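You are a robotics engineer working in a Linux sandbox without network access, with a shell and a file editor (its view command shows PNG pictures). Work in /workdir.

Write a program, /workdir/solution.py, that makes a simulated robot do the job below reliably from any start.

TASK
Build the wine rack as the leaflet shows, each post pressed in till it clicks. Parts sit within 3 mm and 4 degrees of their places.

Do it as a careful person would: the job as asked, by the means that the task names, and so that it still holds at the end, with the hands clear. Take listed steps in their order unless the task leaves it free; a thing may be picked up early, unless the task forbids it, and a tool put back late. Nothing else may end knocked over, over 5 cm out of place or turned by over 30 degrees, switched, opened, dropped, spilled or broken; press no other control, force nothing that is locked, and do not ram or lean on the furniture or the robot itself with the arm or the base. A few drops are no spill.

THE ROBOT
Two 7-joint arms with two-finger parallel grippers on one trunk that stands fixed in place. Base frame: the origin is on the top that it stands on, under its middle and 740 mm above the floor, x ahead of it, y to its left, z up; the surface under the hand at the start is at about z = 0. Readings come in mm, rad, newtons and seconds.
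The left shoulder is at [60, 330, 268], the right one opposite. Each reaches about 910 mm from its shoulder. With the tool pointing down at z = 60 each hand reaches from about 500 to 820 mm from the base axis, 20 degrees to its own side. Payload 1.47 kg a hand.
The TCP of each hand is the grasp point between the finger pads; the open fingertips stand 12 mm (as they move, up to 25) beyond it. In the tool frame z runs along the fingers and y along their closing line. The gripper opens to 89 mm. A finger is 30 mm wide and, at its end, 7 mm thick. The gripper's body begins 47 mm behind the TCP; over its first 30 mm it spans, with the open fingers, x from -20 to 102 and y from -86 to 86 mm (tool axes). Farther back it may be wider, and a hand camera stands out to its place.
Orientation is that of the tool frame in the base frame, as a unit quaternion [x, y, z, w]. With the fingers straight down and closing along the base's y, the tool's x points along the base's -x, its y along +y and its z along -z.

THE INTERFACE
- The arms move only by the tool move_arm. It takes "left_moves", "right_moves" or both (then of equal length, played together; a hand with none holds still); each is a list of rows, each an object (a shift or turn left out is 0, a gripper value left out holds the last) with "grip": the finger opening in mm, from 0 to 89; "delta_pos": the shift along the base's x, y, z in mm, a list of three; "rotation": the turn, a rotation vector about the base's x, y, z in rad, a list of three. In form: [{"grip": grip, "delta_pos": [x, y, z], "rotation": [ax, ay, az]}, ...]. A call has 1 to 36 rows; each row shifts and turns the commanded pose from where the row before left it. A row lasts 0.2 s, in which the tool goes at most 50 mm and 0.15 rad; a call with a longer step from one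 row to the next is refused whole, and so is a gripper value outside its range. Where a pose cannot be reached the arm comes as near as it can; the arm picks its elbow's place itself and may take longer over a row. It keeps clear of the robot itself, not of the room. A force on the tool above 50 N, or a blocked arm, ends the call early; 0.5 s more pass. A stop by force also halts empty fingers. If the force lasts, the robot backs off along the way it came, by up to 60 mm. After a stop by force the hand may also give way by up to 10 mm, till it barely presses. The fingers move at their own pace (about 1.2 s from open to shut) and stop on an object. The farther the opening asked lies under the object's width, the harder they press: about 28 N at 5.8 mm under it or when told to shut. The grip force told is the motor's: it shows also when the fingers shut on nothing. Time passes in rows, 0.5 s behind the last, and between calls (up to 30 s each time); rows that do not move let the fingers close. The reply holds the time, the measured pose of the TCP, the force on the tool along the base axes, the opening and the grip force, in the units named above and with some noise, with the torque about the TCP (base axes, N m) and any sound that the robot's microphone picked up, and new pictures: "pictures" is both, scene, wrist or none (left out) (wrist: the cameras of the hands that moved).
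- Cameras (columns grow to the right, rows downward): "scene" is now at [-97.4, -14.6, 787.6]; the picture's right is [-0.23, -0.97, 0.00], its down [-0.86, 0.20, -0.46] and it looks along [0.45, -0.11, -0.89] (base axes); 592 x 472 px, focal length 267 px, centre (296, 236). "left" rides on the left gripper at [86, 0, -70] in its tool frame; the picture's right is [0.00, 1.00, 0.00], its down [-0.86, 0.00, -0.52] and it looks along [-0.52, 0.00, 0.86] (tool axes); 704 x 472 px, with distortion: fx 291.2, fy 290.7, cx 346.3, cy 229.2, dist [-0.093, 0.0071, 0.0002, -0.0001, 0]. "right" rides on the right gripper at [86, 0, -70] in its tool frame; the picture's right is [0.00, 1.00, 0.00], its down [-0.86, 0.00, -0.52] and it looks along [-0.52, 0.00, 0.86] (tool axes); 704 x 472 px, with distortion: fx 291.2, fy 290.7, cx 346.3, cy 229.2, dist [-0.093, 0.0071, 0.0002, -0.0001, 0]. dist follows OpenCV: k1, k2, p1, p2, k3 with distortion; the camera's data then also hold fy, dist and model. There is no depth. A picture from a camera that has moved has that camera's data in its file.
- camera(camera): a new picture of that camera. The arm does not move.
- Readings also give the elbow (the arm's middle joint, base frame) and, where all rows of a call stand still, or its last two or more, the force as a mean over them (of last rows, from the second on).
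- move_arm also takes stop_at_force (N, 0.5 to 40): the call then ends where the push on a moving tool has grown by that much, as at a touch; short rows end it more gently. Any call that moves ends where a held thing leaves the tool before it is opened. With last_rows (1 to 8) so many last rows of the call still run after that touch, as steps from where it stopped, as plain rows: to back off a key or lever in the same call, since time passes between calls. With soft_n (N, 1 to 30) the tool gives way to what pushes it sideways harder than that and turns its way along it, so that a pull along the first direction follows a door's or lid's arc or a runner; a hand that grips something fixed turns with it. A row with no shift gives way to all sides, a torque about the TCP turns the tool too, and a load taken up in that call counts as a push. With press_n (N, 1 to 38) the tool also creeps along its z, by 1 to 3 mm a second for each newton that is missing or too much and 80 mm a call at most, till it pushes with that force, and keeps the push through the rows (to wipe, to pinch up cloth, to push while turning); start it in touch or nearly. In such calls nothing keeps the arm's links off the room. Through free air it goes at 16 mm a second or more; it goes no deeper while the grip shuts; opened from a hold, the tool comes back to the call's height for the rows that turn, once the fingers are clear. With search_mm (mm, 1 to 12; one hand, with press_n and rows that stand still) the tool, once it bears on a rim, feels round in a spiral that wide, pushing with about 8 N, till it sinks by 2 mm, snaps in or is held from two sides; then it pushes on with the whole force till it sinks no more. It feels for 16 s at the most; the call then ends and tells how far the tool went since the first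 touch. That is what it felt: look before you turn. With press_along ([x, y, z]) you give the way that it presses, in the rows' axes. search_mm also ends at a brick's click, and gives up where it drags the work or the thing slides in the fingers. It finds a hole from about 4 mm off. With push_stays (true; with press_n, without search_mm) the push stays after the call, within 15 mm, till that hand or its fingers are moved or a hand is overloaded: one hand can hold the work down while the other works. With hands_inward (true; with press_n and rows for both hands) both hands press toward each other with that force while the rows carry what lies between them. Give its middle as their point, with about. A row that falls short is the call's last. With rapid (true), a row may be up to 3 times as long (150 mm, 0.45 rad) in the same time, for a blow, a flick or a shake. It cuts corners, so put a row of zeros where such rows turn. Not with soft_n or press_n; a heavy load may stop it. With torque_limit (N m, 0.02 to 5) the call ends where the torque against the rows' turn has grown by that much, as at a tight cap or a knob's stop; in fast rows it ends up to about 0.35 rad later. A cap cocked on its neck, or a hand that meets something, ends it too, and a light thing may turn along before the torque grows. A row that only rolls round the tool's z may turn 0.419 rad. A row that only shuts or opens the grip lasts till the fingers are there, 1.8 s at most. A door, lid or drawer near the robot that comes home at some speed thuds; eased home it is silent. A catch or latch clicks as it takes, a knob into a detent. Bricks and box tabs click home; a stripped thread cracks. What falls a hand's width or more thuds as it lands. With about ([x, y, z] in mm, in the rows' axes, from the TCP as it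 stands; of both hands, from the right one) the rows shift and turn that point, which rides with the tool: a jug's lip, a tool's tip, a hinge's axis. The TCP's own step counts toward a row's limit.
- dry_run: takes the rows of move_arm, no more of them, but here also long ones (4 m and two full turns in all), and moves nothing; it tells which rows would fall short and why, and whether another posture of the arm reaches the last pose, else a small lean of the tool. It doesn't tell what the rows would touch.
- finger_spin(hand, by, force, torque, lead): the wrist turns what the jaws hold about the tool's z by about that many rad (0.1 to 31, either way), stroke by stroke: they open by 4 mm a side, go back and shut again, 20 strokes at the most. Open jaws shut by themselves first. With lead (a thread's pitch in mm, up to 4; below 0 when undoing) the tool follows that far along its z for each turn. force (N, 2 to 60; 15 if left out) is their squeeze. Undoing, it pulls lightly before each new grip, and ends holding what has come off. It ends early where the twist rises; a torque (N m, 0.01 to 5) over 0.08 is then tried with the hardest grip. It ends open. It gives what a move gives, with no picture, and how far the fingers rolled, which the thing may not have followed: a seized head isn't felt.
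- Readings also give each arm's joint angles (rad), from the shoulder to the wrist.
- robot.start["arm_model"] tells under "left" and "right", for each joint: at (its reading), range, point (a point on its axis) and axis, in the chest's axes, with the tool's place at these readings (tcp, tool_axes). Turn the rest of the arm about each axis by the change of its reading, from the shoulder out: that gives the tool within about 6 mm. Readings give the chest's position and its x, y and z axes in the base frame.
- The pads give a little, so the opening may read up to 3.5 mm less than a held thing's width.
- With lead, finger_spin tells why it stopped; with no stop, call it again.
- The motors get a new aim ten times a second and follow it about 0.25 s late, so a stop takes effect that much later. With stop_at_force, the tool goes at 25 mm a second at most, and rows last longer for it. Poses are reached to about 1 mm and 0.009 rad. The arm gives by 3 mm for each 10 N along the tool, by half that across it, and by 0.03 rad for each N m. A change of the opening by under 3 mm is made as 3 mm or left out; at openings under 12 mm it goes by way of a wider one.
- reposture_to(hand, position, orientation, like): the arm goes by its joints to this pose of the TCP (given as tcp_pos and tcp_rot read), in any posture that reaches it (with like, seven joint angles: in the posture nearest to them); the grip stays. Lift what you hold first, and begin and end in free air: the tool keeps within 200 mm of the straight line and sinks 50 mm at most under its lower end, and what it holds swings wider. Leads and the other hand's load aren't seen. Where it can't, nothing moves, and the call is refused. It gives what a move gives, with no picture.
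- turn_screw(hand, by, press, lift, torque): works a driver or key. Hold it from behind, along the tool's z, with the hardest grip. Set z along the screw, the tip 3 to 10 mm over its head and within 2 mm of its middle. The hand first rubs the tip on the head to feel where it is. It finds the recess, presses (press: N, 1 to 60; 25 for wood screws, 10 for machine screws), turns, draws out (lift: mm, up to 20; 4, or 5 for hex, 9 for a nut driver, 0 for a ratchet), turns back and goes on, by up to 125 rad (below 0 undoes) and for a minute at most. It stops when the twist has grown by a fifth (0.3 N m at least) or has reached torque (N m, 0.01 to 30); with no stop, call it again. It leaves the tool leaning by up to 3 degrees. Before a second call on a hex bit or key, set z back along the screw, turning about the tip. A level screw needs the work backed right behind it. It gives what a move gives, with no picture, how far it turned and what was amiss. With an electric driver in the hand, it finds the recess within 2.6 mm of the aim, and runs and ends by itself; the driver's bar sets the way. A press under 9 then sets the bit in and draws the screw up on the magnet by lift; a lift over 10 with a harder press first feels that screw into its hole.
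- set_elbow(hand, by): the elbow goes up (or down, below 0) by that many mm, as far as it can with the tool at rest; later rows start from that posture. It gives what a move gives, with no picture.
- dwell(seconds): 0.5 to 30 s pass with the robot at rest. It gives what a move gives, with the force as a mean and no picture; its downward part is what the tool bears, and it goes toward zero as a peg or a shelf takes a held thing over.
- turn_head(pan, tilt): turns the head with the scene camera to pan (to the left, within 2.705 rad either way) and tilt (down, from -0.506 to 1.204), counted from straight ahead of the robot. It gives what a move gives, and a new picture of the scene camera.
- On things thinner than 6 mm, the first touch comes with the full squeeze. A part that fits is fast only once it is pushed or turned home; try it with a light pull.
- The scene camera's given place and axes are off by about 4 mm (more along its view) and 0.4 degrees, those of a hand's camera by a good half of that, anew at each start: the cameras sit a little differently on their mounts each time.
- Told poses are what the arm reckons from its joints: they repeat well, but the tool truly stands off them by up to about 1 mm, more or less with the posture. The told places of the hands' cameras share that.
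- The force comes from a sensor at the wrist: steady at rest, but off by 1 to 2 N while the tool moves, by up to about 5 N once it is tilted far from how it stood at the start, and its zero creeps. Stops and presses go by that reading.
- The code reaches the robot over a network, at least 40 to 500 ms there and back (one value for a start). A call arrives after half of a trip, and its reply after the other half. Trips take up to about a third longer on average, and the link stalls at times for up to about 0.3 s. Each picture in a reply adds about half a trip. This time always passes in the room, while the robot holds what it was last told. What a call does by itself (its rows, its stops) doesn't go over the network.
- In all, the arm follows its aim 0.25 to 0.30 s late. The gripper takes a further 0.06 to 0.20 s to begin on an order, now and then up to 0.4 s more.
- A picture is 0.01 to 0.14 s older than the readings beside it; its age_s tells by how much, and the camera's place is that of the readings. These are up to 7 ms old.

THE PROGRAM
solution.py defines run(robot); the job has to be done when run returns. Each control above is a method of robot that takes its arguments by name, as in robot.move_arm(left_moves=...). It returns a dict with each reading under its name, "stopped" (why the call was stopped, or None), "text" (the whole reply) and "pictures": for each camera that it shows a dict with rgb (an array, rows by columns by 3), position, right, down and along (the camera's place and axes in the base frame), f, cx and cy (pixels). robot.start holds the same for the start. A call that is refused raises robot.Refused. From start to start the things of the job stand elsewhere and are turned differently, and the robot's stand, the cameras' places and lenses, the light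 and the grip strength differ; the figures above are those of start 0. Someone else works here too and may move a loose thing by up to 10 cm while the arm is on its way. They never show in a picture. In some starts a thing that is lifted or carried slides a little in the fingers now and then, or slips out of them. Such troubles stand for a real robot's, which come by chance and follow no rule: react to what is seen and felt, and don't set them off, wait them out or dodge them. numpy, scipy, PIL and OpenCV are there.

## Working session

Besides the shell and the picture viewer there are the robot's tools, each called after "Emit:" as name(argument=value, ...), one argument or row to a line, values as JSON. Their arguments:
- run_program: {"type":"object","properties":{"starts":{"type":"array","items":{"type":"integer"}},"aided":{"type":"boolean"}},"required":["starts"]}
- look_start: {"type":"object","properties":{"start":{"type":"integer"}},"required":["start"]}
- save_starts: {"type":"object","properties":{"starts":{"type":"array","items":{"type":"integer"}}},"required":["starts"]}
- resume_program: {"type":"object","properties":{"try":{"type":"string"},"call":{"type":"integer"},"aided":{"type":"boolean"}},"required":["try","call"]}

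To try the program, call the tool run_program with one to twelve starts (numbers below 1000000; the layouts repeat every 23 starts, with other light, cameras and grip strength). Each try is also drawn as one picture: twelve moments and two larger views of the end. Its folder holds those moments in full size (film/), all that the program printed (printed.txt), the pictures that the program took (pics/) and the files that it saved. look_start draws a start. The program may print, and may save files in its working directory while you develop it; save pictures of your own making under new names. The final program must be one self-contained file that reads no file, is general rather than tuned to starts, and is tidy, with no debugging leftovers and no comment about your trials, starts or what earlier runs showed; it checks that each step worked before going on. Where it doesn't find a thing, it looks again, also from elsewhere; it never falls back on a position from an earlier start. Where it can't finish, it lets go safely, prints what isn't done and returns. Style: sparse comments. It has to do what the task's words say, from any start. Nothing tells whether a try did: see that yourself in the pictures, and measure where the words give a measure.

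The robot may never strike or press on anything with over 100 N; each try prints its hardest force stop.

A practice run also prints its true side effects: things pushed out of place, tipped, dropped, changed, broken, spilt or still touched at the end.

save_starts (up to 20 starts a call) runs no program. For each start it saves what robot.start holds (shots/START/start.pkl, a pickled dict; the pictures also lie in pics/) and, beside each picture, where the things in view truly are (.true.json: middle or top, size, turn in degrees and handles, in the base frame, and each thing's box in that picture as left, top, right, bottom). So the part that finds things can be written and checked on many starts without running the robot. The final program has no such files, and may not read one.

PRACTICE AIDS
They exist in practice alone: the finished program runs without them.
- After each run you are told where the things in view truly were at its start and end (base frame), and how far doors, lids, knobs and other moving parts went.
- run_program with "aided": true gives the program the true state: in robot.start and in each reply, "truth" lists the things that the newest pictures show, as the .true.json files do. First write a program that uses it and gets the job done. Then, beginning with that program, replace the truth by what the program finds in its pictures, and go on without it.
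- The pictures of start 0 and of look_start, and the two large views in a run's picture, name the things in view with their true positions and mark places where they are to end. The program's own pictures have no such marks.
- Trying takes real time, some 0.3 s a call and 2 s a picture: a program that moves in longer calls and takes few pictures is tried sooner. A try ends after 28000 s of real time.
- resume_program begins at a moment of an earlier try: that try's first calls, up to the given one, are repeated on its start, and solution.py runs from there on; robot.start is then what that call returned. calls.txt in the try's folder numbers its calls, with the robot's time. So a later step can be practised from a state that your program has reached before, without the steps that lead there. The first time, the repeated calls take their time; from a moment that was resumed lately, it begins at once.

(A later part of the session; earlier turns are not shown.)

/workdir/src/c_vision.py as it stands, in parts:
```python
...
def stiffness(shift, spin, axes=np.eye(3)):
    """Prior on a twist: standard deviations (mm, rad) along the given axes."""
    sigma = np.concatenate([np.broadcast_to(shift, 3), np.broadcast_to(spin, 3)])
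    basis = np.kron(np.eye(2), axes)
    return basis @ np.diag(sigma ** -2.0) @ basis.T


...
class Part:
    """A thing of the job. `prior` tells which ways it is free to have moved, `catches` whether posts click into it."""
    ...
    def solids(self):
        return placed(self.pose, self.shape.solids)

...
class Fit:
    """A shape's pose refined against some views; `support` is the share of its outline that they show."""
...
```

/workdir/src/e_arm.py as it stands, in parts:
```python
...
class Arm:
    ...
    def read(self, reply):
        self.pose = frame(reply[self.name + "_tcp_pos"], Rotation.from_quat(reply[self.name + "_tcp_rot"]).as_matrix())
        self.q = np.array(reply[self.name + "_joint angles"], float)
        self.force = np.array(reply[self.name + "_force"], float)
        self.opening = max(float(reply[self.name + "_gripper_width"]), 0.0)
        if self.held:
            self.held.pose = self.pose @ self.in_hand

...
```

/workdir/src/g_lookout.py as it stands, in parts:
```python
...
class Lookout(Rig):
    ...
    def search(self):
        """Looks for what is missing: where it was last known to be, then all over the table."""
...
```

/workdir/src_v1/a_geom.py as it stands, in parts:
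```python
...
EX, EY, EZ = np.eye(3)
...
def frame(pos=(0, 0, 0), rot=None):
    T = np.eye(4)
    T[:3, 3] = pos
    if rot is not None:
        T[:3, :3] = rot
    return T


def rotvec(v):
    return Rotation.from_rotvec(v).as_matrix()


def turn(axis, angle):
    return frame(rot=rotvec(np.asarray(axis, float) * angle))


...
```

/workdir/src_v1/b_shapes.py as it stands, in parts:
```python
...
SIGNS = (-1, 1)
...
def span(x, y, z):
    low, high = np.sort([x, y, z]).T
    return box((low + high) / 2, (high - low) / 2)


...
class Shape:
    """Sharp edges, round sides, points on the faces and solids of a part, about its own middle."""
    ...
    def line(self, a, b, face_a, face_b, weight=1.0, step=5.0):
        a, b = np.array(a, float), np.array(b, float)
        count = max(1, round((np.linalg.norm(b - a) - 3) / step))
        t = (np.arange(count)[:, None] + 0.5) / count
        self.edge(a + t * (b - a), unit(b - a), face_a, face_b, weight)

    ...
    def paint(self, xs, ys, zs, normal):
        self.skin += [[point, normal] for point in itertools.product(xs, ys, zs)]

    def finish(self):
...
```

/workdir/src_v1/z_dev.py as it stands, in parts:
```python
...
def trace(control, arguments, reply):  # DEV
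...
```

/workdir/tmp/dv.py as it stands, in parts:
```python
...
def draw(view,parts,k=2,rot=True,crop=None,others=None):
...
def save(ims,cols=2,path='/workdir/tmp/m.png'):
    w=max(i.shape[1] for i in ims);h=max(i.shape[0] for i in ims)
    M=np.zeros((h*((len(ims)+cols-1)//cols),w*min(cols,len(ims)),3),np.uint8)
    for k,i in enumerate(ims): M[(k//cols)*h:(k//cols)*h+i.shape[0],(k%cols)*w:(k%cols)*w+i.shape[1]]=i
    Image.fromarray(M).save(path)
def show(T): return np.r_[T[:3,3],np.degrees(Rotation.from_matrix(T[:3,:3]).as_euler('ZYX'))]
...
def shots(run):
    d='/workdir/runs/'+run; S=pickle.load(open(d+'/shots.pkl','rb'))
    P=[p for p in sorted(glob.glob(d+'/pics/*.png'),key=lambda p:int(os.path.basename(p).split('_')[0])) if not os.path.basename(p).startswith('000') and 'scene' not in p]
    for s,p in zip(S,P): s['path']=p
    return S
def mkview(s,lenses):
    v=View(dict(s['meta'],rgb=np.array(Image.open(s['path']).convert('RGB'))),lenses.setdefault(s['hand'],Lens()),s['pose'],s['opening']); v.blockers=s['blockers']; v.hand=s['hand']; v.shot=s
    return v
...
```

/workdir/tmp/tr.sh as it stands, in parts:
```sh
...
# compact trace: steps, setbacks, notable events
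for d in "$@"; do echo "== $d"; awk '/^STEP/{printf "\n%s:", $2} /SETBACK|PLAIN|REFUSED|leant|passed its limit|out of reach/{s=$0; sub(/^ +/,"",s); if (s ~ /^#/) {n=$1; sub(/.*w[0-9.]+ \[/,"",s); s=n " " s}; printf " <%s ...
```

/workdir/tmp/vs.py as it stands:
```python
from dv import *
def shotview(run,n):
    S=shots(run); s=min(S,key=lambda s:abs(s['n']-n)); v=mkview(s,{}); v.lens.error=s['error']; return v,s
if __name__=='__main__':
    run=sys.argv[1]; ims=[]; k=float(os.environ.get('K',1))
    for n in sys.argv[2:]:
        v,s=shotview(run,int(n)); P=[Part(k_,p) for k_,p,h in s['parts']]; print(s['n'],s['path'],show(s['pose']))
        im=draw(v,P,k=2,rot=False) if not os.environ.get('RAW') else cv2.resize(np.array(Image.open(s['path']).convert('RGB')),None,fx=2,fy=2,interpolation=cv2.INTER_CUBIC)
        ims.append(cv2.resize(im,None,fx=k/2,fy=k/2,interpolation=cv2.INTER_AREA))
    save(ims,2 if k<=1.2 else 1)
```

View /workdir/tmp/m.png

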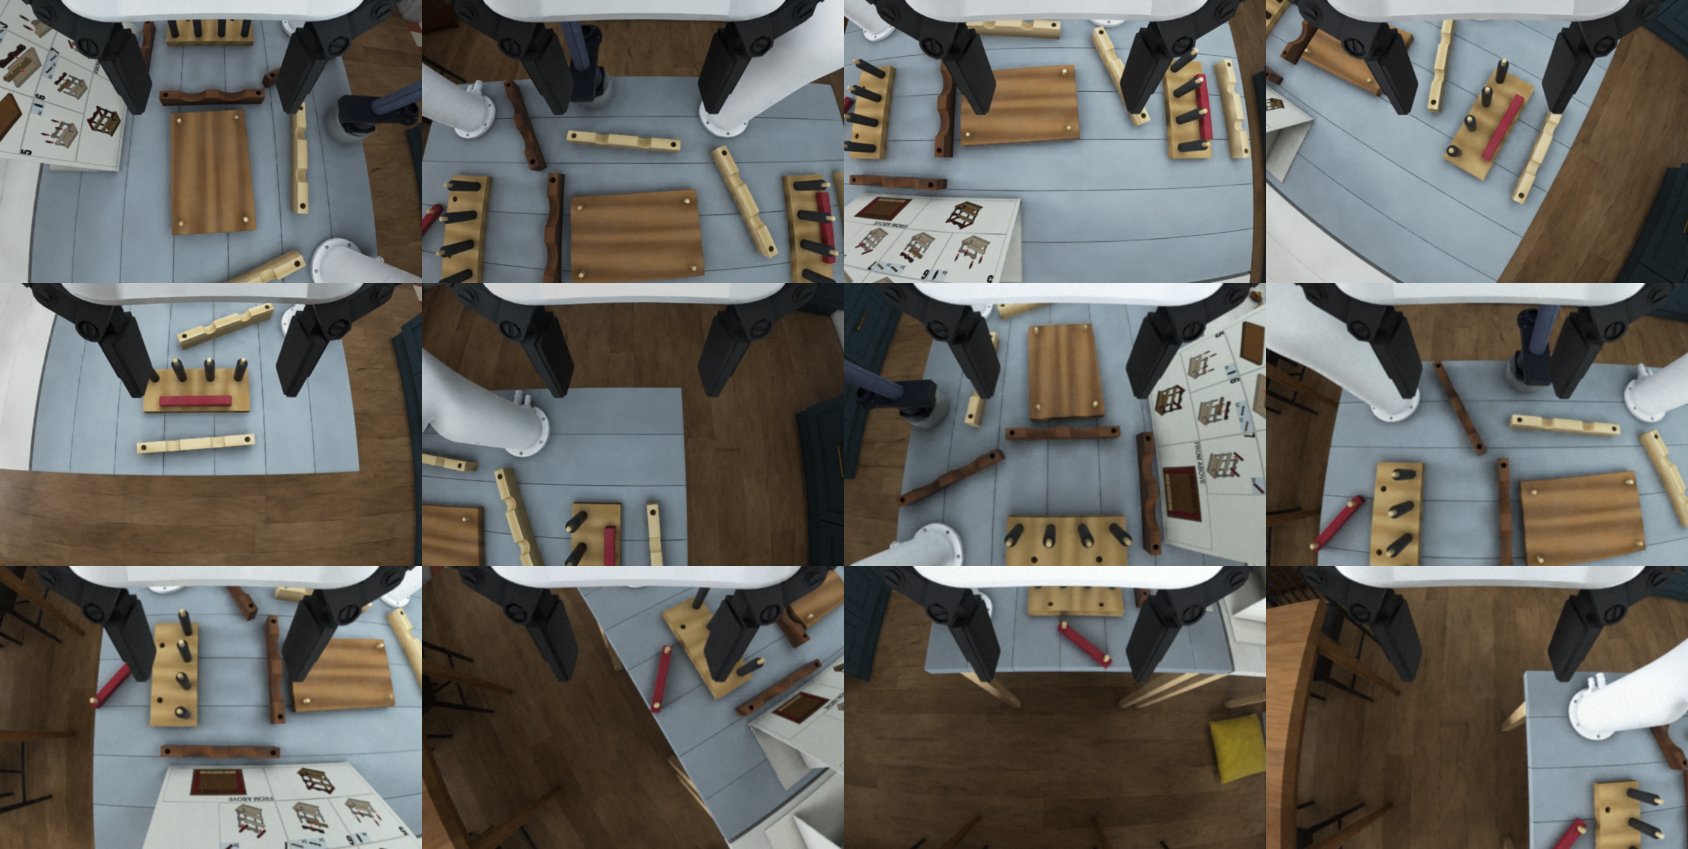

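```bash
cd /workdir/tmp && cat > l2.py <<'E'
from dv import *
import re
def leaf(w=210,h=297):
    s=Shape("cream")
    s.line([0,-w,0],[0,w,0],-EX,-EZ,1,8)
    for k in SIGNS: s.line([0,k*w,0],[0,k*w,h],-EX,k*EY,1,6)
    s.solids.append(span((0,3),(-w,w),(0,h))); s.paint([0],[0],[100],-EX)
    return s.finish()
ims=[]
for run in sys.argv[1:]:
    S=shots(run)[:12]; L={}; V=[mkview(s,L) for s in S]
    for s in shots(run)[12:]: L[s['hand']].error=s['error']
    t=open('/workdir/runs/'+run+'/trace.txt').read(); f=[float(x) for x in re.search(r'leaflet \[(.*?)\]',t).group(1).split()]
    foot=frame(f[:3],rotvec(EZ*np.radians(f[3])))
    P=[Part(k,p) for k,p,h in shots(run)[13]['parts']]; sol=np.concatenate([p.solids for p in P])
    res=[]
    for w in (200,205,210,215):
      for lean in (0.3,0.4,0.5,0.6,0.7):
        fit=Fit(leaf(w),foot@turn(EY,lean),V,sol,stiffness([20,20,.1],[1e-3,.2,.1],foot[:3,:3]),(14,9,5,3,1.5)); res.append((fit.support,w,lean,fit))
    res.sort(key=lambda r:-r[0])
    print(run,f[:4])
    for r in res[:3]: print('   ',round(r[0],2),r[1],r[2],show(r[3].pose),r[3].seen)
    p=Part('base',res[0][3].pose); p.shape=leaf(res[0][1])
    if len(ims)<4: ims+=[draw(V[i],[p],k=1,others=[p]) for i in (0,6,8,9)]
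save(ims,2)
E
python l2.py 020_start60 020_start51 020_start59 020_start64 020_start58 020_start47 020_start48 020_start53
```

```text
020_start60 [562.88, -95.38, 0.0, 0.4]
    0.73 210 0.3 [555.81 -96.42   0.04   0.04  28.4   -0.08] 420.0
    0.73 210 0.4 [555.81 -96.39   0.04   0.05  28.39  -0.06] 420.0
    0.73 210 0.5 [555.81 -96.37   0.04   0.06  28.39  -0.04] 420.0
020_start51 [537.51, -308.69, 0.0, 8.71]
    0.74 210 0.5 [ 530.44 -306.63    0.08    9.35   29.01    0.08] 410.0
    0.7 215 0.4 [ 531.29 -311.18    0.07    9.56   29.72    0.16] 442.0
    0.7 215 0.5 [ 531.3  -311.24    0.07    9.56   29.72    0.13] 442.0
020_start59 [554.81, -251.45, 0.0, 0.17]
    0.8 210 0.4 [ 547.73 -251.29    0.08    0.76   28.89    0.07] 431.0
    0.8 210 0.5 [ 547.73 -251.34    0.08    0.74   28.89    0.05] 431.0
    0.8 210 0.6 [ 547.73 -251.39    0.08    0.73   28.89    0.02] 431.0
020_start64 [562.81, -450.31, 0.0, -0.88]
    0.76 210 0.5 [ 556.94 -447.51    0.05    0.31   27.57   -0.07] 262.0
    0.76 210 0.3 [ 556.94 -447.21    0.05    0.39   27.55    0.07] 290.0
    0.76 210 0.4 [ 556.95 -447.46    0.05    0.35   27.51    0.  ] 260.0
020_start58 [553.91, -364.63, 0.0, -3.13]
    0.82 210 0.4 [ 550.6  -361.63    0.05   -2.37   27.97    0.05] 361.0
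    0.82 210 0.5 [ 550.6  -361.68    0.05   -2.39   27.96    0.01] 361.0
    0.82 205 0.5 [ 550.4  -367.17    0.04   -2.43   28.     -0.01] 324.0
020_start47 [512.89, -130.28, 0.0, 0.62]
    0.74 210 0.4 [ 504.75 -126.53    0.09    1.31   29.27    0.02] 500.0
    0.74 210 0.5 [ 504.76 -126.6     0.09    1.3    29.27   -0.02] 500.0
    0.64 205 0.5 [ 505.01 -131.87    0.06    1.12   29.58   -0.07] 500.0
020_start48 [534.01, -432.06, 0.0, -4.34]
    0.81 215 0.3 [ 525.43 -432.22    0.03   -3.28   28.74    0.17] 275.0
    0.8 215 0.4 [ 525.44 -432.28    0.03   -3.31   28.69    0.12] 276.0
    0.8 215 0.5 [ 525.44 -432.34    0.03   -3.34   28.66    0.07] 276.0
020_start53 [566.03, -339.76, 0.0, -0.54]
    0.8 210 0.6 [ 558.33 -339.71    0.07   -0.21   28.72   -0.09] 375.0
    0.8 210 0.5 [ 558.33 -339.68    0.07   -0.2    28.72   -0.08] 375.0
    0.8 210 0.4 [ 558.33 -339.66    0.07   -0.19   28.73   -0.06] 375.0
```

View /workdir/tmp/m.png

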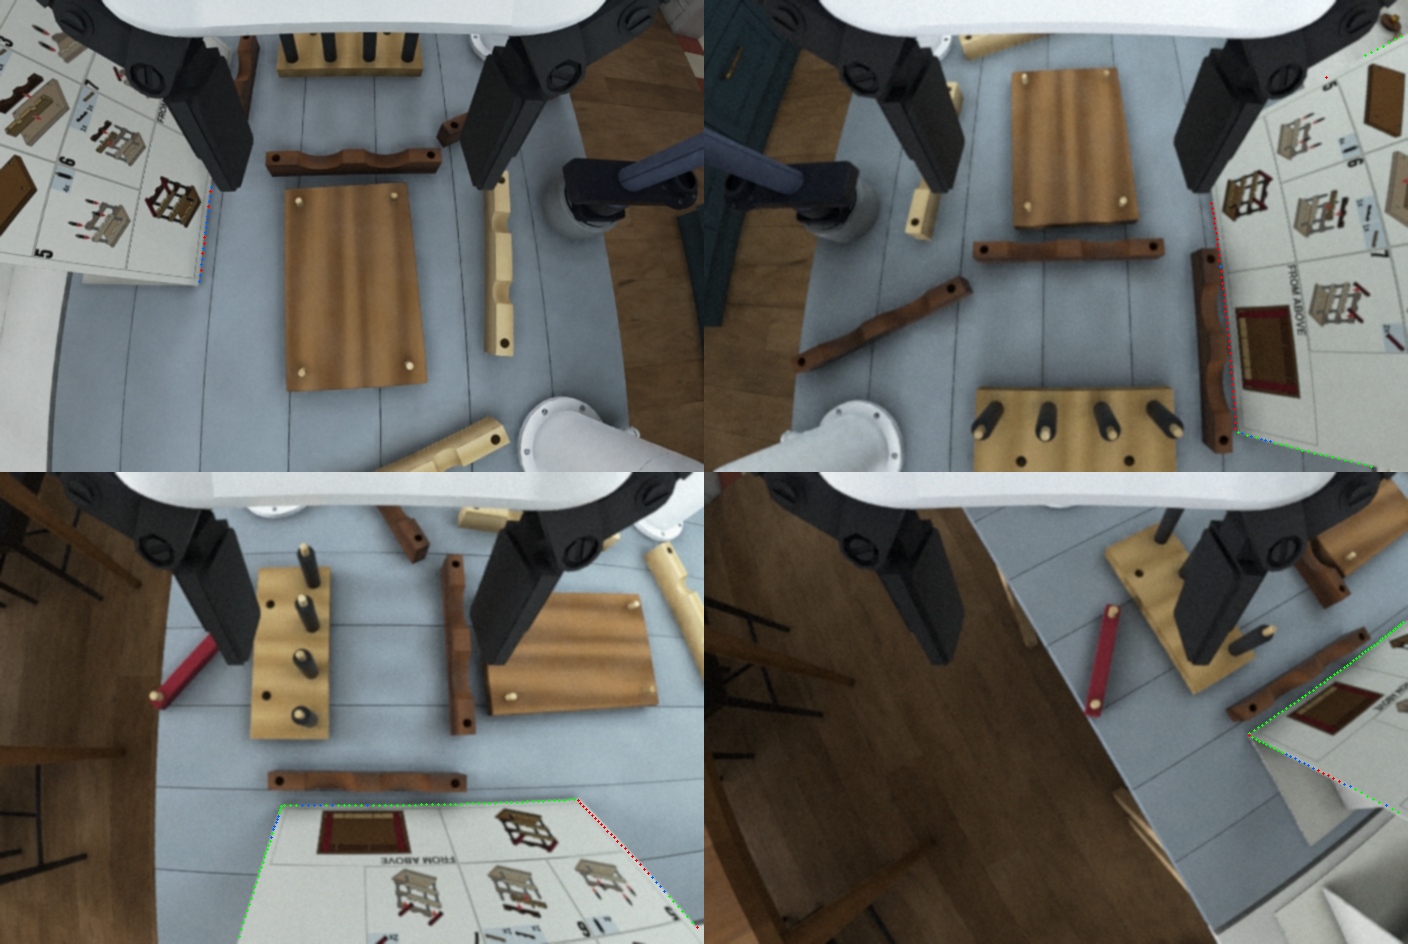

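```bash
cd /workdir && for s in 64 47 53 48; do echo "=== $s"; awk '/^STEP 15/{f=1} /^STEP 16/{f=0} f' runs/020_start$s/trace.txt | grep -v "^   #" | cut -c1-190 | grep -v "confirm\|identify\|REFUSED" | head -60; done
```

```text
=== 64
STEP 15 top bar call 437
  pick right [552.97  28.59  15.78  36.3    0.17  -1.69] grasp [ 0.  0. 20.  0. -0.  0.] 44.0 1.05
    in hand [-0.7   0.15 -0.16  0.18 -0.01  0.  ] 0.84 [-1.2   0.14 -0.74  0.22  0.3   0.04] 0.91 63.0
    in hand [-0.71  0.4  -0.15 -0.09 -0.01  0.01] 0.83 [-0.86  0.4  -0.65 -0.08  0.17  0.07] 0.88 62.0
    rack [-0.41 -0.    0.01] 0.1 0.82 746.0
    bearer 13 [0.66 0.01 0.02] 0.91 175.5
    bearer 14 [-0.02 -0.42  0.01] 0.86 75.0
    in hand [-0.69  0.35 -0.13 -0.05 -0.    0.01] 0.81 [-2.87  0.42 -0.28 -0.08  0.53  0.08] 0.9 64.0
    SLID
    rack [-0.12 -0.06  0.01] 0.0 0.82 721.5
    bearer 13 [ 0.15 -0.04  0.02] 0.92 170.5
    bearer 14 [ 0.15 -0.12  0.01] 0.84 59.0
    down [  0.71   0.06 -13.51   0.18   0.45  -0.  ] [0.5 0.1 0.8] [] 
    search [-0.2  -1.76 -6.5   0.03  2.48  0.39] [ 0.6 -0.1  0.3] [] ['the right tool went since the first touch: [-1.6, -1.3, -6.7]']
SETBACK the top bar didn't go in
STEP 15 top bar call 459
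    in hand [-0.13  0.09 -0.04  0.32  0.    0.  ] 0.52 [ 0.18 -0.04 -1.    0.05  2.56 -0.  ] 0.8 79.0
    SLID
    rack [-0.75  0.3   0.  ] 0.01 0.84 749.0
    bearer 13 [-0.64  0.08  0.01] 0.92 174.5
    bearer 14 [ 0.44 -0.11  0.01] 0.88 74.0
    in hand [ 0.03 -0.08 -0.01  0.06 -0.01  0.  ] 0.8 [ 0.04 -0.1  -0.05  0.09 -0.   -0.  ] 0.79 79.0
    rack [ 0.41 -0.01  0.02] 0.0 0.81 759.5
    bearer 13 [ 0.17 -0.24  0.03] 0.91 173.0
    bearer 14 [0.18 0.03 0.01] 0.74 78.0
    down [ -0.32  -0.12 -12.98  -0.03   0.49  -0.09] [ 0.9 -0.3  0.2] [] 
    search [ 0.05 -0.53 -6.09  0.53  1.55  0.18] [0.5 0.  0.7] [] ['the right tool went since the first touch: [-0.5, -0.8, -6.7]']
SETBACK the top bar didn't go in
STEP 15 top bar call 468
    in hand [ 0.2   0.21 -0.03  0.24  0.01  0.01] 0.47 [ 0.36 -0.13 -1.83  0.08  3.43 -0.  ] 0.77 79.0
    SLID
    rack [-0.23  0.28  0.  ] 0.06 0.86 736.5
    bearer 13 [-0.15  0.23  0.01] 0.93 178.0
    bearer 14 [ 0.15 -0.09  0.01] 0.84 72.0
    in hand [ 0.02 -0.04 -0.02  0.04 -0.01  0.  ] 0.78 [ 0.08 -0.04 -0.03  0.04 -0.06 -0.01] 0.79 79.0
    rack [-0.23 -0.27  0.02] -0.03 0.82 783.0
    bearer 13 [ 0.25 -0.3   0.03] 0.89 172.0
    bearer 14 [0.04 0.01 0.02] 0.83 112.0
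    down [-0.   -0.09 -0.14  0.18 -0.13 -0.23] [0.9 0.4 0.4] [] 
      bear 20 20.0 [ 0.  -0.2 -0.1  0.   0.   0. ] [-0.6  0.2 18.7] []
      bear 26 27.3 [ 0.   0.  -0.5 -0.   0.   0. ] [-1.   0.4 25. ] []
    pressed [-0.35 -0.09  0.3   0.14 -0.21  0.5 ] [0.2 0.5 0.8] [] 
    rack [-0.08  0.24  0.01] 0.05 0.88 811.0
    sits [ 0.75  0.15  0.28 -0.1  -0.54  0.07] 0.97 0.96 83.0
    thumb [ 0.13  0.15 -0.72 -0.    0.06 -0.08] [0.  0.2 0.1] []
      bear 20 20.0 [ 0.3  0.  -0.2 -0.   0.   0. ] [ 0.4  0.2 17.4] []
    thumb [ 0.   -0.08 -0.51 -0.   -0.1  -0.12] [ 0.6 -0.1  0.3] []
      bear 20 20.0 [-0.2  0.5 -0.1  0.   0.  -0. ] [ 1.6 -0.5 19.6] []
=== 47
STEP 15 top bar call 371
  pick left [259.38 522.34  17.32  31.91   3.03  -2.25] grasp [ 0.  0. 29.  0. -0.  0.] 44.0 2.48
    in hand [-0.08  0.54 -0.07  0.02  0.03  0.01] 0.89 [-0.96  0.56 -0.72  0.01  0.75  0.11] 0.95 63.0
    in hand [-0.37  0.36 -0.12  0.14  0.    0.  ] 0.73 [ 4.    0.4  -2.3   0.01 -0.19  0.06] 0.87 68.0
    SLID
    rack [ 0.44 -0.51  0.  ] 0.14 0.81 756.0
    bearer 13 [-0.09 -0.02  0.  ] 0.88 72.0
    bearer 14 [-0.39  0.32  0.  ] 0.92 172.5
    in hand [ 0.6   0.   -0.05  0.   -0.04 -0.  ] 0.85 [ 0.68  0.01 -0.03  0.02 -0.2  -0.  ] 0.85 69.0
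    rack [ 0.23 -0.34  0.  ] 0.07 0.8 748.0
    bearer 13 [-0.06 -0.13  0.  ] 0.74 54.0
    bearer 14 [-0.17  0.18  0.01] 0.91 178.5
    down [  0.8    0.88 -14.8   -0.03  -0.1   -0.54] [-0.3 -0.6  0.5] [] 
    search [ 2.13  1.45 -7.89 -0.71  1.64  0.2 ] [-0.5 -0.3  0.6] [] ['the left tool went since the first touch: [1.2, -0.5, -7.0]']
SETBACK the top bar didn't go in
STEP 15 top bar call 394
    in hand [ 0.43 -0.01  0.   -0.02  0.01 -0.  ] 0.56 [ 0.22  0.07 -1.25  0.05  2.91  0.01] 0.88 64.0
    SLID
    rack [-0.02 -0.61  0.  ] 0.16 0.83 755.5
    bearer 13 [ 0.01 -0.07  0.  ] 0.88 65.0
    bearer 14 [-0.06 -0.12  0.  ] 0.91 184.5
    in hand [ 0.02 -0.01 -0.01  0.01 -0.   -0.  ] 0.88 [ 0.48 -0.01 -0.05  0.02 -0.14 -0.  ] 0.87 64.0
    rack [ 0.43 -0.22  0.  ] -0.04 0.83 738.5
    bearer 13 [-0.1 -0.   0. ] 0.76 54.0
    bearer 14 [-0.1  -0.06  0.  ] 0.91 179.5
    down [ -0.25   0.24 -15.11  -0.04  -0.14  -0.1 ] [-0.2 -0.4  0.7] [] 
    search [ 4.6   1.43 -8.33  0.18 -2.19  0.31] [0.  0.5 1.1] [] ['the left tool went since the first touch: [4.1, -0.7, -6.7]']
SETBACK the top bar didn't go in
STEP 15 top bar call 403
    in hand [ 0.04 -0.13  0.02  0.23 -0.02  0.  ] 0.5 [ 1.18 -0.02 -0.83 -0.05 -3.76 -0.  ] 0.85 69.0
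    SLID
    rack [-0.49 -0.06  0.  ] -0.15 0.81 767.5
    bearer 13 [ 0.04 -0.41  0.  ] 0.89 63.0
    bearer 14 [0.05 0.06 0.  ] 0.92 188.5
    in hand [ 0.06  0.02 -0.01  0.01 -0.01  0.  ] 0.82 [-1.31  0.    0.28  0.02  0.26 -0.  ] 0.86 68.0
    rack [ 0.02 -0.34  0.01] -0.03 0.83 848.0
    bearer 13 [-0.03 -0.08  0.01] 0.78 85.0
    bearer 14 [-0.08 -0.01  0.  ] 0.91 177.5
    down [  0.56   0.61 -15.18   0.08  -0.36   0.  ] [-0.4 -0.3  0.6] [] 
    search [  0.43  -2.41 -15.18  -0.74   0.31  -0.7 ] [ 0.  -1.8  7.3] [] ['the left tool went since the first touch: [-0.4, 3.5, -0.2]']
SETBACK the top bar didn't go in
SETBACK the left arm found no free way
STEP 15 top bar call 414
    in hand [-0.28  0.02 -0.01 -0.03 -0.04  0.  ] 0.73 [-1.39  0.01 -0.59 -0.01 -1.21  0.  ] 0.88 61.0
    SLID
    rack [0.23 0.1  0.  ] 0.02 0.81 881.0
    bearer 13 [-0.22 -0.08  0.  ] 0.88 104.0
    bearer 14 [-0.09  0.01 -0.  ] 0.91 182.5
    in hand [-1.21  0.    0.    0.01  0.   -0.  ] 0.84 [-1.22  0.    0.01  0.02 -0.2  -0.  ] 0.84 61.0
    rack [0.41 0.31 0.01] 0.0 0.8 853.5
    bearer 13 [ 0.02 -0.11  0.01] 0.78 85.0
    bearer 14 [-0.19  0.07  0.  ] 0.91 176.5
    down [ 1.07  0.61 -1.21  0.19 -0.43 -0.04] [-0.3  0.5  1. ] [] 
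      bear 20 20.0 [-1.   -0.1  -0.1   0.   -0.01  0.  ] [ 1.6  0.7 19.8] []
      bear 26 26.2 [-1.2   0.1  -2.5   0.01 -0.01  0.  ] [ 1.9 -0.4 22. ] []
    pressed [-1.61  0.57  0.48  0.08  0.38  0.17] [0.6 0.  1.9] [] 
    rack [-0.21 -0.13 -0.  ] -0.09 0.84 980.0
    sits [ 0.38 -0.14  0.64 -0.49  1.13  0.1 ] 0.91 0.89 88.0
    thumb [-0.14  0.79 -0.59 -0.18  0.06  0.21] [-0.5  0.1  1. ] []
      bear 20 20.0 [-0.3   0.4  -0.2  -0.   -0.   -0.01] [ 0.  -0.2 20.7] []
=== 53
STEP 15 top bar call 349
  pick right [ 351.12 -472.41   21.69   -0.12    0.05    1.17] grasp [ 0.  0. 29.  0. -0.  0.] 44.0 1.29
    in hand [-0.33  0.25 -0.12  0.02  0.    0.01] 0.87 [ 0.7   0.31 -1.23  0.04  0.28  0.05] 0.95 64.0
    SLID
    in hand [ 0.07  0.   -0.04  0.09  0.01  0.  ] 0.88 [ 2.77  0.01 -0.75  0.1  -0.42 -0.  ] 0.92 63.0
    rack [0.55 1.25 0.01] -0.06 0.81 777.0
    bearer 13 [0.09 0.03 0.01] 0.92 180.5
    bearer 14 [0.25 0.23 0.01] 0.77 92.5
    in hand [-0.    0.03 -0.05  0.09  0.01  0.  ] 0.9 [ 1.97  0.02 -0.73  0.12 -0.21  0.  ] 0.94 63.0
    rack [-0.24 -0.29  0.01] 0.04 0.81 742.0
    bearer 13 [0.04 0.13 0.01] 0.94 174.5
    bearer 14 [0.08 0.11 0.  ] 0.79 61.0
    down [ -0.1    0.48 -12.92  -0.04  -0.01  -0.18] [-0.2 -0.1  0.1] [] 
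    search [-0.66 -0.38 -6.12  0.19  2.39  0.06] [ 0.  -0.6  0.5] [] ['the right tool went since the first touch: [0.1, -1.1, -6.8]']
SETBACK the top bar didn't go in
STEP 15 top bar call 372
    in hand [ 0.12 -0.29 -0.   -0.2   0.02 -0.01] 0.61 [ 1.31  0.05 -1.7   0.13  2.64  0.02] 0.91 63.0
    SLID
    rack [-0.3  -0.04  0.  ] -0.04 0.84 776.0
    bearer 13 [-0.07  0.12  0.01] 0.94 180.5
    bearer 14 [0.2  0.04 0.01] 0.77 90.0
    in hand [ 0.05 -0.   -0.    0.    0.    0.  ] 0.91 [ 0.63 -0.01 -0.11 -0.01 -0.11 -0.  ] 0.91 63.0
    rack [0.01 0.14 0.01] 0.0 0.84 734.0
    bearer 13 [0.06 0.05 0.01] 0.94 174.0
    bearer 14 [-0.03 -0.03  0.  ] 0.8 60.0
    down [ 0.3   0.19  0.28 -0.1   0.05 -0.2 ] [-0.4 -0.4  0.1] [] 
      bear 20 20.0 [ 0.   0.  -0.1 -0.   0.  -0. ] [ 0.   0.5 17.9] []
      bear 26 28.1 [-0.3   0.1  -2.3  -0.01  0.01 -0.  ] [ 1.1 -0.3 21.4] []
    pressed [ 0.77  0.03  2.46 -0.11  0.19  0.29] [-0.1  0.1  0.3] [] 
    rack [-0.11 -0.13  0.01] 0.01 0.84 843.5
    sits [-0.32 -0.68  0.77 -0.12 -1.15  0.04] 0.93 0.9 83.0
    thumb [-0.23  0.08 -0.68  0.15 -0.01 -0.08] [-0.3 -0.1  0.3] []
      bear 20 20.0 [ 0.    0.1  -0.1  -0.01  0.    0.  ] [ 0.5 -1.4 19.4] []
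    thumb [-0.31 -0.05 -0.42 -0.03  0.12  0.  ] [-0.1 -0.3  0.4] []
      bear 20 20.0 [-0.5  -0.2  -0.1   0.   -0.01  0.  ] [ 0.3  0.8 18.2] []
=== 48
STEP 15 top bar call 341
  pick left [546.58 265.76  14.69  23.91  -0.05   0.84] grasp [ 0.  0. 20.  0. -0.  0.] 44.0 0.5
SETBACK a top bar is not where it was
    rack [-1.94 -0.34 -0.01] -0.12 0.76 1584.5
STEP 15 top bar call 359
  pick left [533.39 201.55  -0.46  22.17  -0.07  -5.37] grasp [ 0.  0. 34.  0. -0.  0.] 44.0 0.94
SETBACK the top bar slipped out of the left hand
    rack [2.03 0.76 0.01] 0.05 0.72 4797.0
    rack [-1.98 -0.98 -0.  ] -0.08 0.74 1586.0
STEP 15 top bar call 395
  pick left [ 529.7   209.73   14.23   16.58   -0.19 -178.66] grasp [-25.  -0. -20.   0.   0. 180.] 44.0 0.5
    in hand [-0.69  0.45  0.04  0.07  0.03  0.  ] 0.81 [-0.97  0.45  0.49  0.08  0.21  0.04] 0.83 118.0
    in hand [-0.53  0.58 -0.01 -0.09  0.02 -0.01] 0.69 [-0.76  0.55  0.33 -0.04  0.08 -0.13] 0.71 123.0
    in hand [ 0.51  0.24  0.11 -0.03  0.04  0.  ] 0.79 [-1.13  0.27  1.43  0.08 -0.31  0.04] 0.86 57.0
SETBACK the top bar slipped out of the right hand
    rack [1.95 0.98 0.01] 0.07 0.74 4801.5
STEP 15 top bar call 433
  pick right [ 431.1  -624.68   16.72   25.23   -0.07  177.68] grasp [ 25.  -0. -20.   0.   0. 180.] 44.0 0.67
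    in hand [-0.26  0.56  0.06 -0.02 -0.04  0.02] 0.78 [-0.16  0.59  0.45 -0.05 -0.74  0.17] 0.82 96.0
    in hand [-0.36  0.45  0.07  0.12  0.    0.01] 0.73 [ 0.06  0.41  0.91  0.   -1.43  0.1 ] 0.8 95.0
    in hand [-0.87  0.18 -0.08  0.03 -0.05  0.  ] 0.82 [-1.64  0.17  0.13  0.05 -0.14  0.03] 0.84 59.0
    in hand [-0.02  0.43 -0.03 -0.03  0.01  0.01] 0.73 [ 3.01  0.34 -1.78  0.03 -1.28  0.05] 0.83 58.0
    SLID
    rack [-0.67 -0.88 -0.01] -0.06 0.76 670.5
    bearer 13 [-0.26 -0.24  0.01] 0.87 89.0
    bearer 14 [ 0.6   0.18 -0.01] 0.87 188.0
    in hand [-0.13 -0.05 -0.01  0.04  0.   -0.  ] 0.77 [-6.17  0.07  1.75 -0.08  1.56 -0.  ] 0.85 60.0
    rack [-0.09 -0.12  0.  ] -0.03 0.8 642.5
    bearer 13 [ 0.    0.04 -0.  ] 0.83 60.0
    bearer 14 [-0.06 -0.11 -0.  ] 0.9 149.5
    down [  0.06   0.16 -15.23  -0.07  -0.12  -0.05] [-0.1  0.1  1.6] [] 
    search [ 2.53 -0.94 -9.97  1.26 -2.36  0.88] [-0.7  1.1  7.1] [] ['the left tool went since the first touch: [0.6, 3.4, -5.1]']
SETBACK the top bar didn't go in
STEP 15 top bar call 472
    in hand [-0.02  0.13  0.04 -0.33 -0.01  0.  ] 0.61 [-0.25  0.15 -0.83 -0.13 -3.19  0.02] 0.83 57.0
    SLID
    rack [-0.58  0.29  0.  ] 0.14 0.74 732.0
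    bearer 13 [ 0.96 -0.07  0.  ] 0.82 87.0
    bearer 14 [-0.39 -0.01 -0.  ] 0.88 191.0
    in hand [ 0.31 -0.01  0.08  0.02  0.03 -0.  ] 0.79 [-4.27  0.01  1.37  0.01  1.28 -0.01] 0.84 59.0
    rack [-0.08  0.08  0.01] 0.03 0.8 645.0
    bearer 13 [-0.04  0.08 -0.01] 0.78 47.0
    bearer 14 [-0.15 -0.17  0.  ] 0.89 149.5
    down [  0.84   0.45 -10.43   0.03  -0.57  -0.2 ] [0.3 0.3 1.6] [] 
    search [-0.86  1.    0.57  0.23  3.3   0.  ] [-0.4  0.9  2. ] [] ['the left tool went since the first touch: [0.4, -0.5, -11.0]']
      bear 20 20.0 [ 0.5  0.2 -1.6  0.   0.   0. ] [-0.9  1.7 22.4] []
      bear 26 23.6 [ 0.5  0.2 -3.7  0.   0.   0. ] [ 0.9  0.9 21.9] []
    pressed [-0.74  1.35  4.29  0.18  3.68  0.18] [-0.3  0.5  1.4] [] 
    rack [ 0.65 -0.33  0.  ] -0.11 0.71 805.0
    sits [ 1.73 -0.27  0.59 -0.66  1.77 -0.34] 0.84 0.82 88.0
    thumb [-0.43  0.17 -0.79  0.12  0.04 -0.03] [-0.1  0.3  1.1] []
      bear 20 20.0 [ 0.2 -0.1 -0.2 -0.   0.  -0. ] [-1.2  1.9 23.4] []
    thumb [ 0.11  0.41 -0.75  0.11  0.05 -0.01] [0.  0.3 1.3] []
      bear 20 20.0 [-0.2  0.4 -0.1  0.   0.   0. ] [ 0.5 -1.2 23.8] []
```

```bash
cd /workdir/tmp && grep -n "^STEP 15" -A24 ../runs/020_start47/trace.txt | cut -c1-150 | head -30; python - <<'E'
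from vs import *
ims=[]
for run,n0,n1 in (('020_start47',380,392),('020_start64',446,458)):
    S=[s for s in shots(run) if n0<=s['n']<=n1]; print([s['n'] for s in S])
    for s in S[-3:]:
        v=mkview(s,{}); v.lens.error=s['error']; P=[Part(k_,p) for k_,p,h in s['parts']]
        ims.append(draw(v,P,k=2,rot=False,crop=(220,0,480,400)))
save(ims,3)
E
```

```text
548:STEP 15 top bar call 371
549-  pick left [259.38 522.34  17.32  31.91   3.03  -2.25] grasp [ 0.  0. 29.  0. -0.  0.] 44.0 2.48
550-   #372 t=571/658 left 1 rows [0 0 0] 44.0  -> [167.3, 102.4, 347.0] F[-0.1, -0.3, 0.4] w43.7 
551-   #373 t=572/659 left rep dq 0.01  -> [166.8, 102.1, 427.0] F[-0.1, -0.3, 0.1] w43.7 
552-   #374 t=574/660 left rep dq 0.00  -> [352.8, 289.1, 293.8] F[-0.1, -0.4, 0.5] w43.7 
553-   #375 t=576/661 left rep dq 0.01  -> [257.4, 527.8, 155.9] F[0.1, -0.6, 0.3] w43.7 
554-   #376 t=577/662 left 1 rows [ 0.1 -0.   0.1]   -> [257.8, 527.9, 156.3] F[-0.4, -0.3, 0.2] w43.7 
555-    confirm top bar [260.5  520.92  17.89  31.61   2.84  -2.27] [ 1.12 -1.42  0.57] 0.96 0.96 88.0
556-   #378 t=579/664 left 4 rows [  2.8  -4.3 -83. ]   -> [260.0, 523.2, 73.6] F[-0.3, -0.6, 0.2] w43.7 
557-    confirm top bar [260.06 520.45  18.27  31.62   2.65  -2.33] [-0.44 -0.47  0.38] 0.94 0.94 83.0
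558-   #380 t=581/666 left 3 rows [  0.1  -1.3 -26.1]  {'stop_at_force': 6} -> [260.4, 522.3, 47.5] F[-0.5, 0.1, 0.5] w43.7 
559-   #381 t=583/667 left 1 rows [0 0 0] 0.0  -> [260.3, 522.3, 47.5] F[-0.3, -0.2, 0.5] w21.8 
560-   #382 t=584/669 left 3 rows [-0.4  0.6 19.9]   -> [260.5, 523.0, 67.7] F[-0.2, -0.3, -0.1] w21.8 
561-   #383 t=586/670 left 4 rows [-1.9  3.  89.8]   -> [258.1, 525.6, 157.4] F[-0.3, -0.6, -0.3] w21.8 
562-    in hand [-0.08  0.54 -0.07  0.02  0.03  0.01] 0.89 [-0.96  0.56 -0.72  0.01  0.75  0.11] 0.95 63.0
563-   #385 t=589/675 left rep dq 0.02  -> [413.8, 282.2, 283.9] F[-0.2, -0.4, -0.2] w21.8 
564-   #386 t=592/677 left rep dq 0.02  -> [239.1, -27.3, 403.3] F[-0.2, -0.1, -0.3] w21.8 
565-   #387 t=593/679 left 3 rows [  0.    0.4 -50.1]   -> [238.9, -27.0, 353.7] F[-0.4, -0.5, -0.1] w21.8 
566-    in hand [-0.37  0.36 -0.12  0.14  0.    0.  ] 0.73 [ 4.    0.4  -2.3   0.01 -0.19  0.06] 0.87 68.0
567-    SLID
568-    rack [ 0.44 -0.51  0.  ] 0.14 0.81 756.0
569-    bearer 13 [-0.09 -0.02  0.  ] 0.88 72.0
570-    bearer 14 [-0.39  0.32  0.  ] 0.92 172.5
571-   #389 t=596/682 left 2 rows [ -3.7  -0.8 -39.4]   -> [235.1, -28.7, 314.0] F[-0.4, -0.3, -0.1] w21.8 
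572-    in hand [ 0.6   0.   -0.05  0.   -0.04 -0.  ] 0.85 [ 0.68  0.01 -0.03  0.02 -0.2  -0.  ] 0.85 69.0
--
583:STEP 15 top bar call 394
584-   #395 t=611/718 left rep dq 0.01  -> [235.5, -28.4, 401.3] F[-0.2, -0.4, -0.5] w21.8 
585-   #396 t=612/720 left 3 rows [ -0.6  -0.1 -50.2]   -> [234.5, -28.8, 350.6] F[-0.3, -0.4, -0.1] w21.8 
586-    in hand [ 0.43 -0.01  0.   -0.02  0.01 -0.  ] 0.56 [ 0.22  0.07 -1.25  0.05  2.91  0.01] 0.88 64.0
[384, 388, 390]
[449, 453, 455]
```

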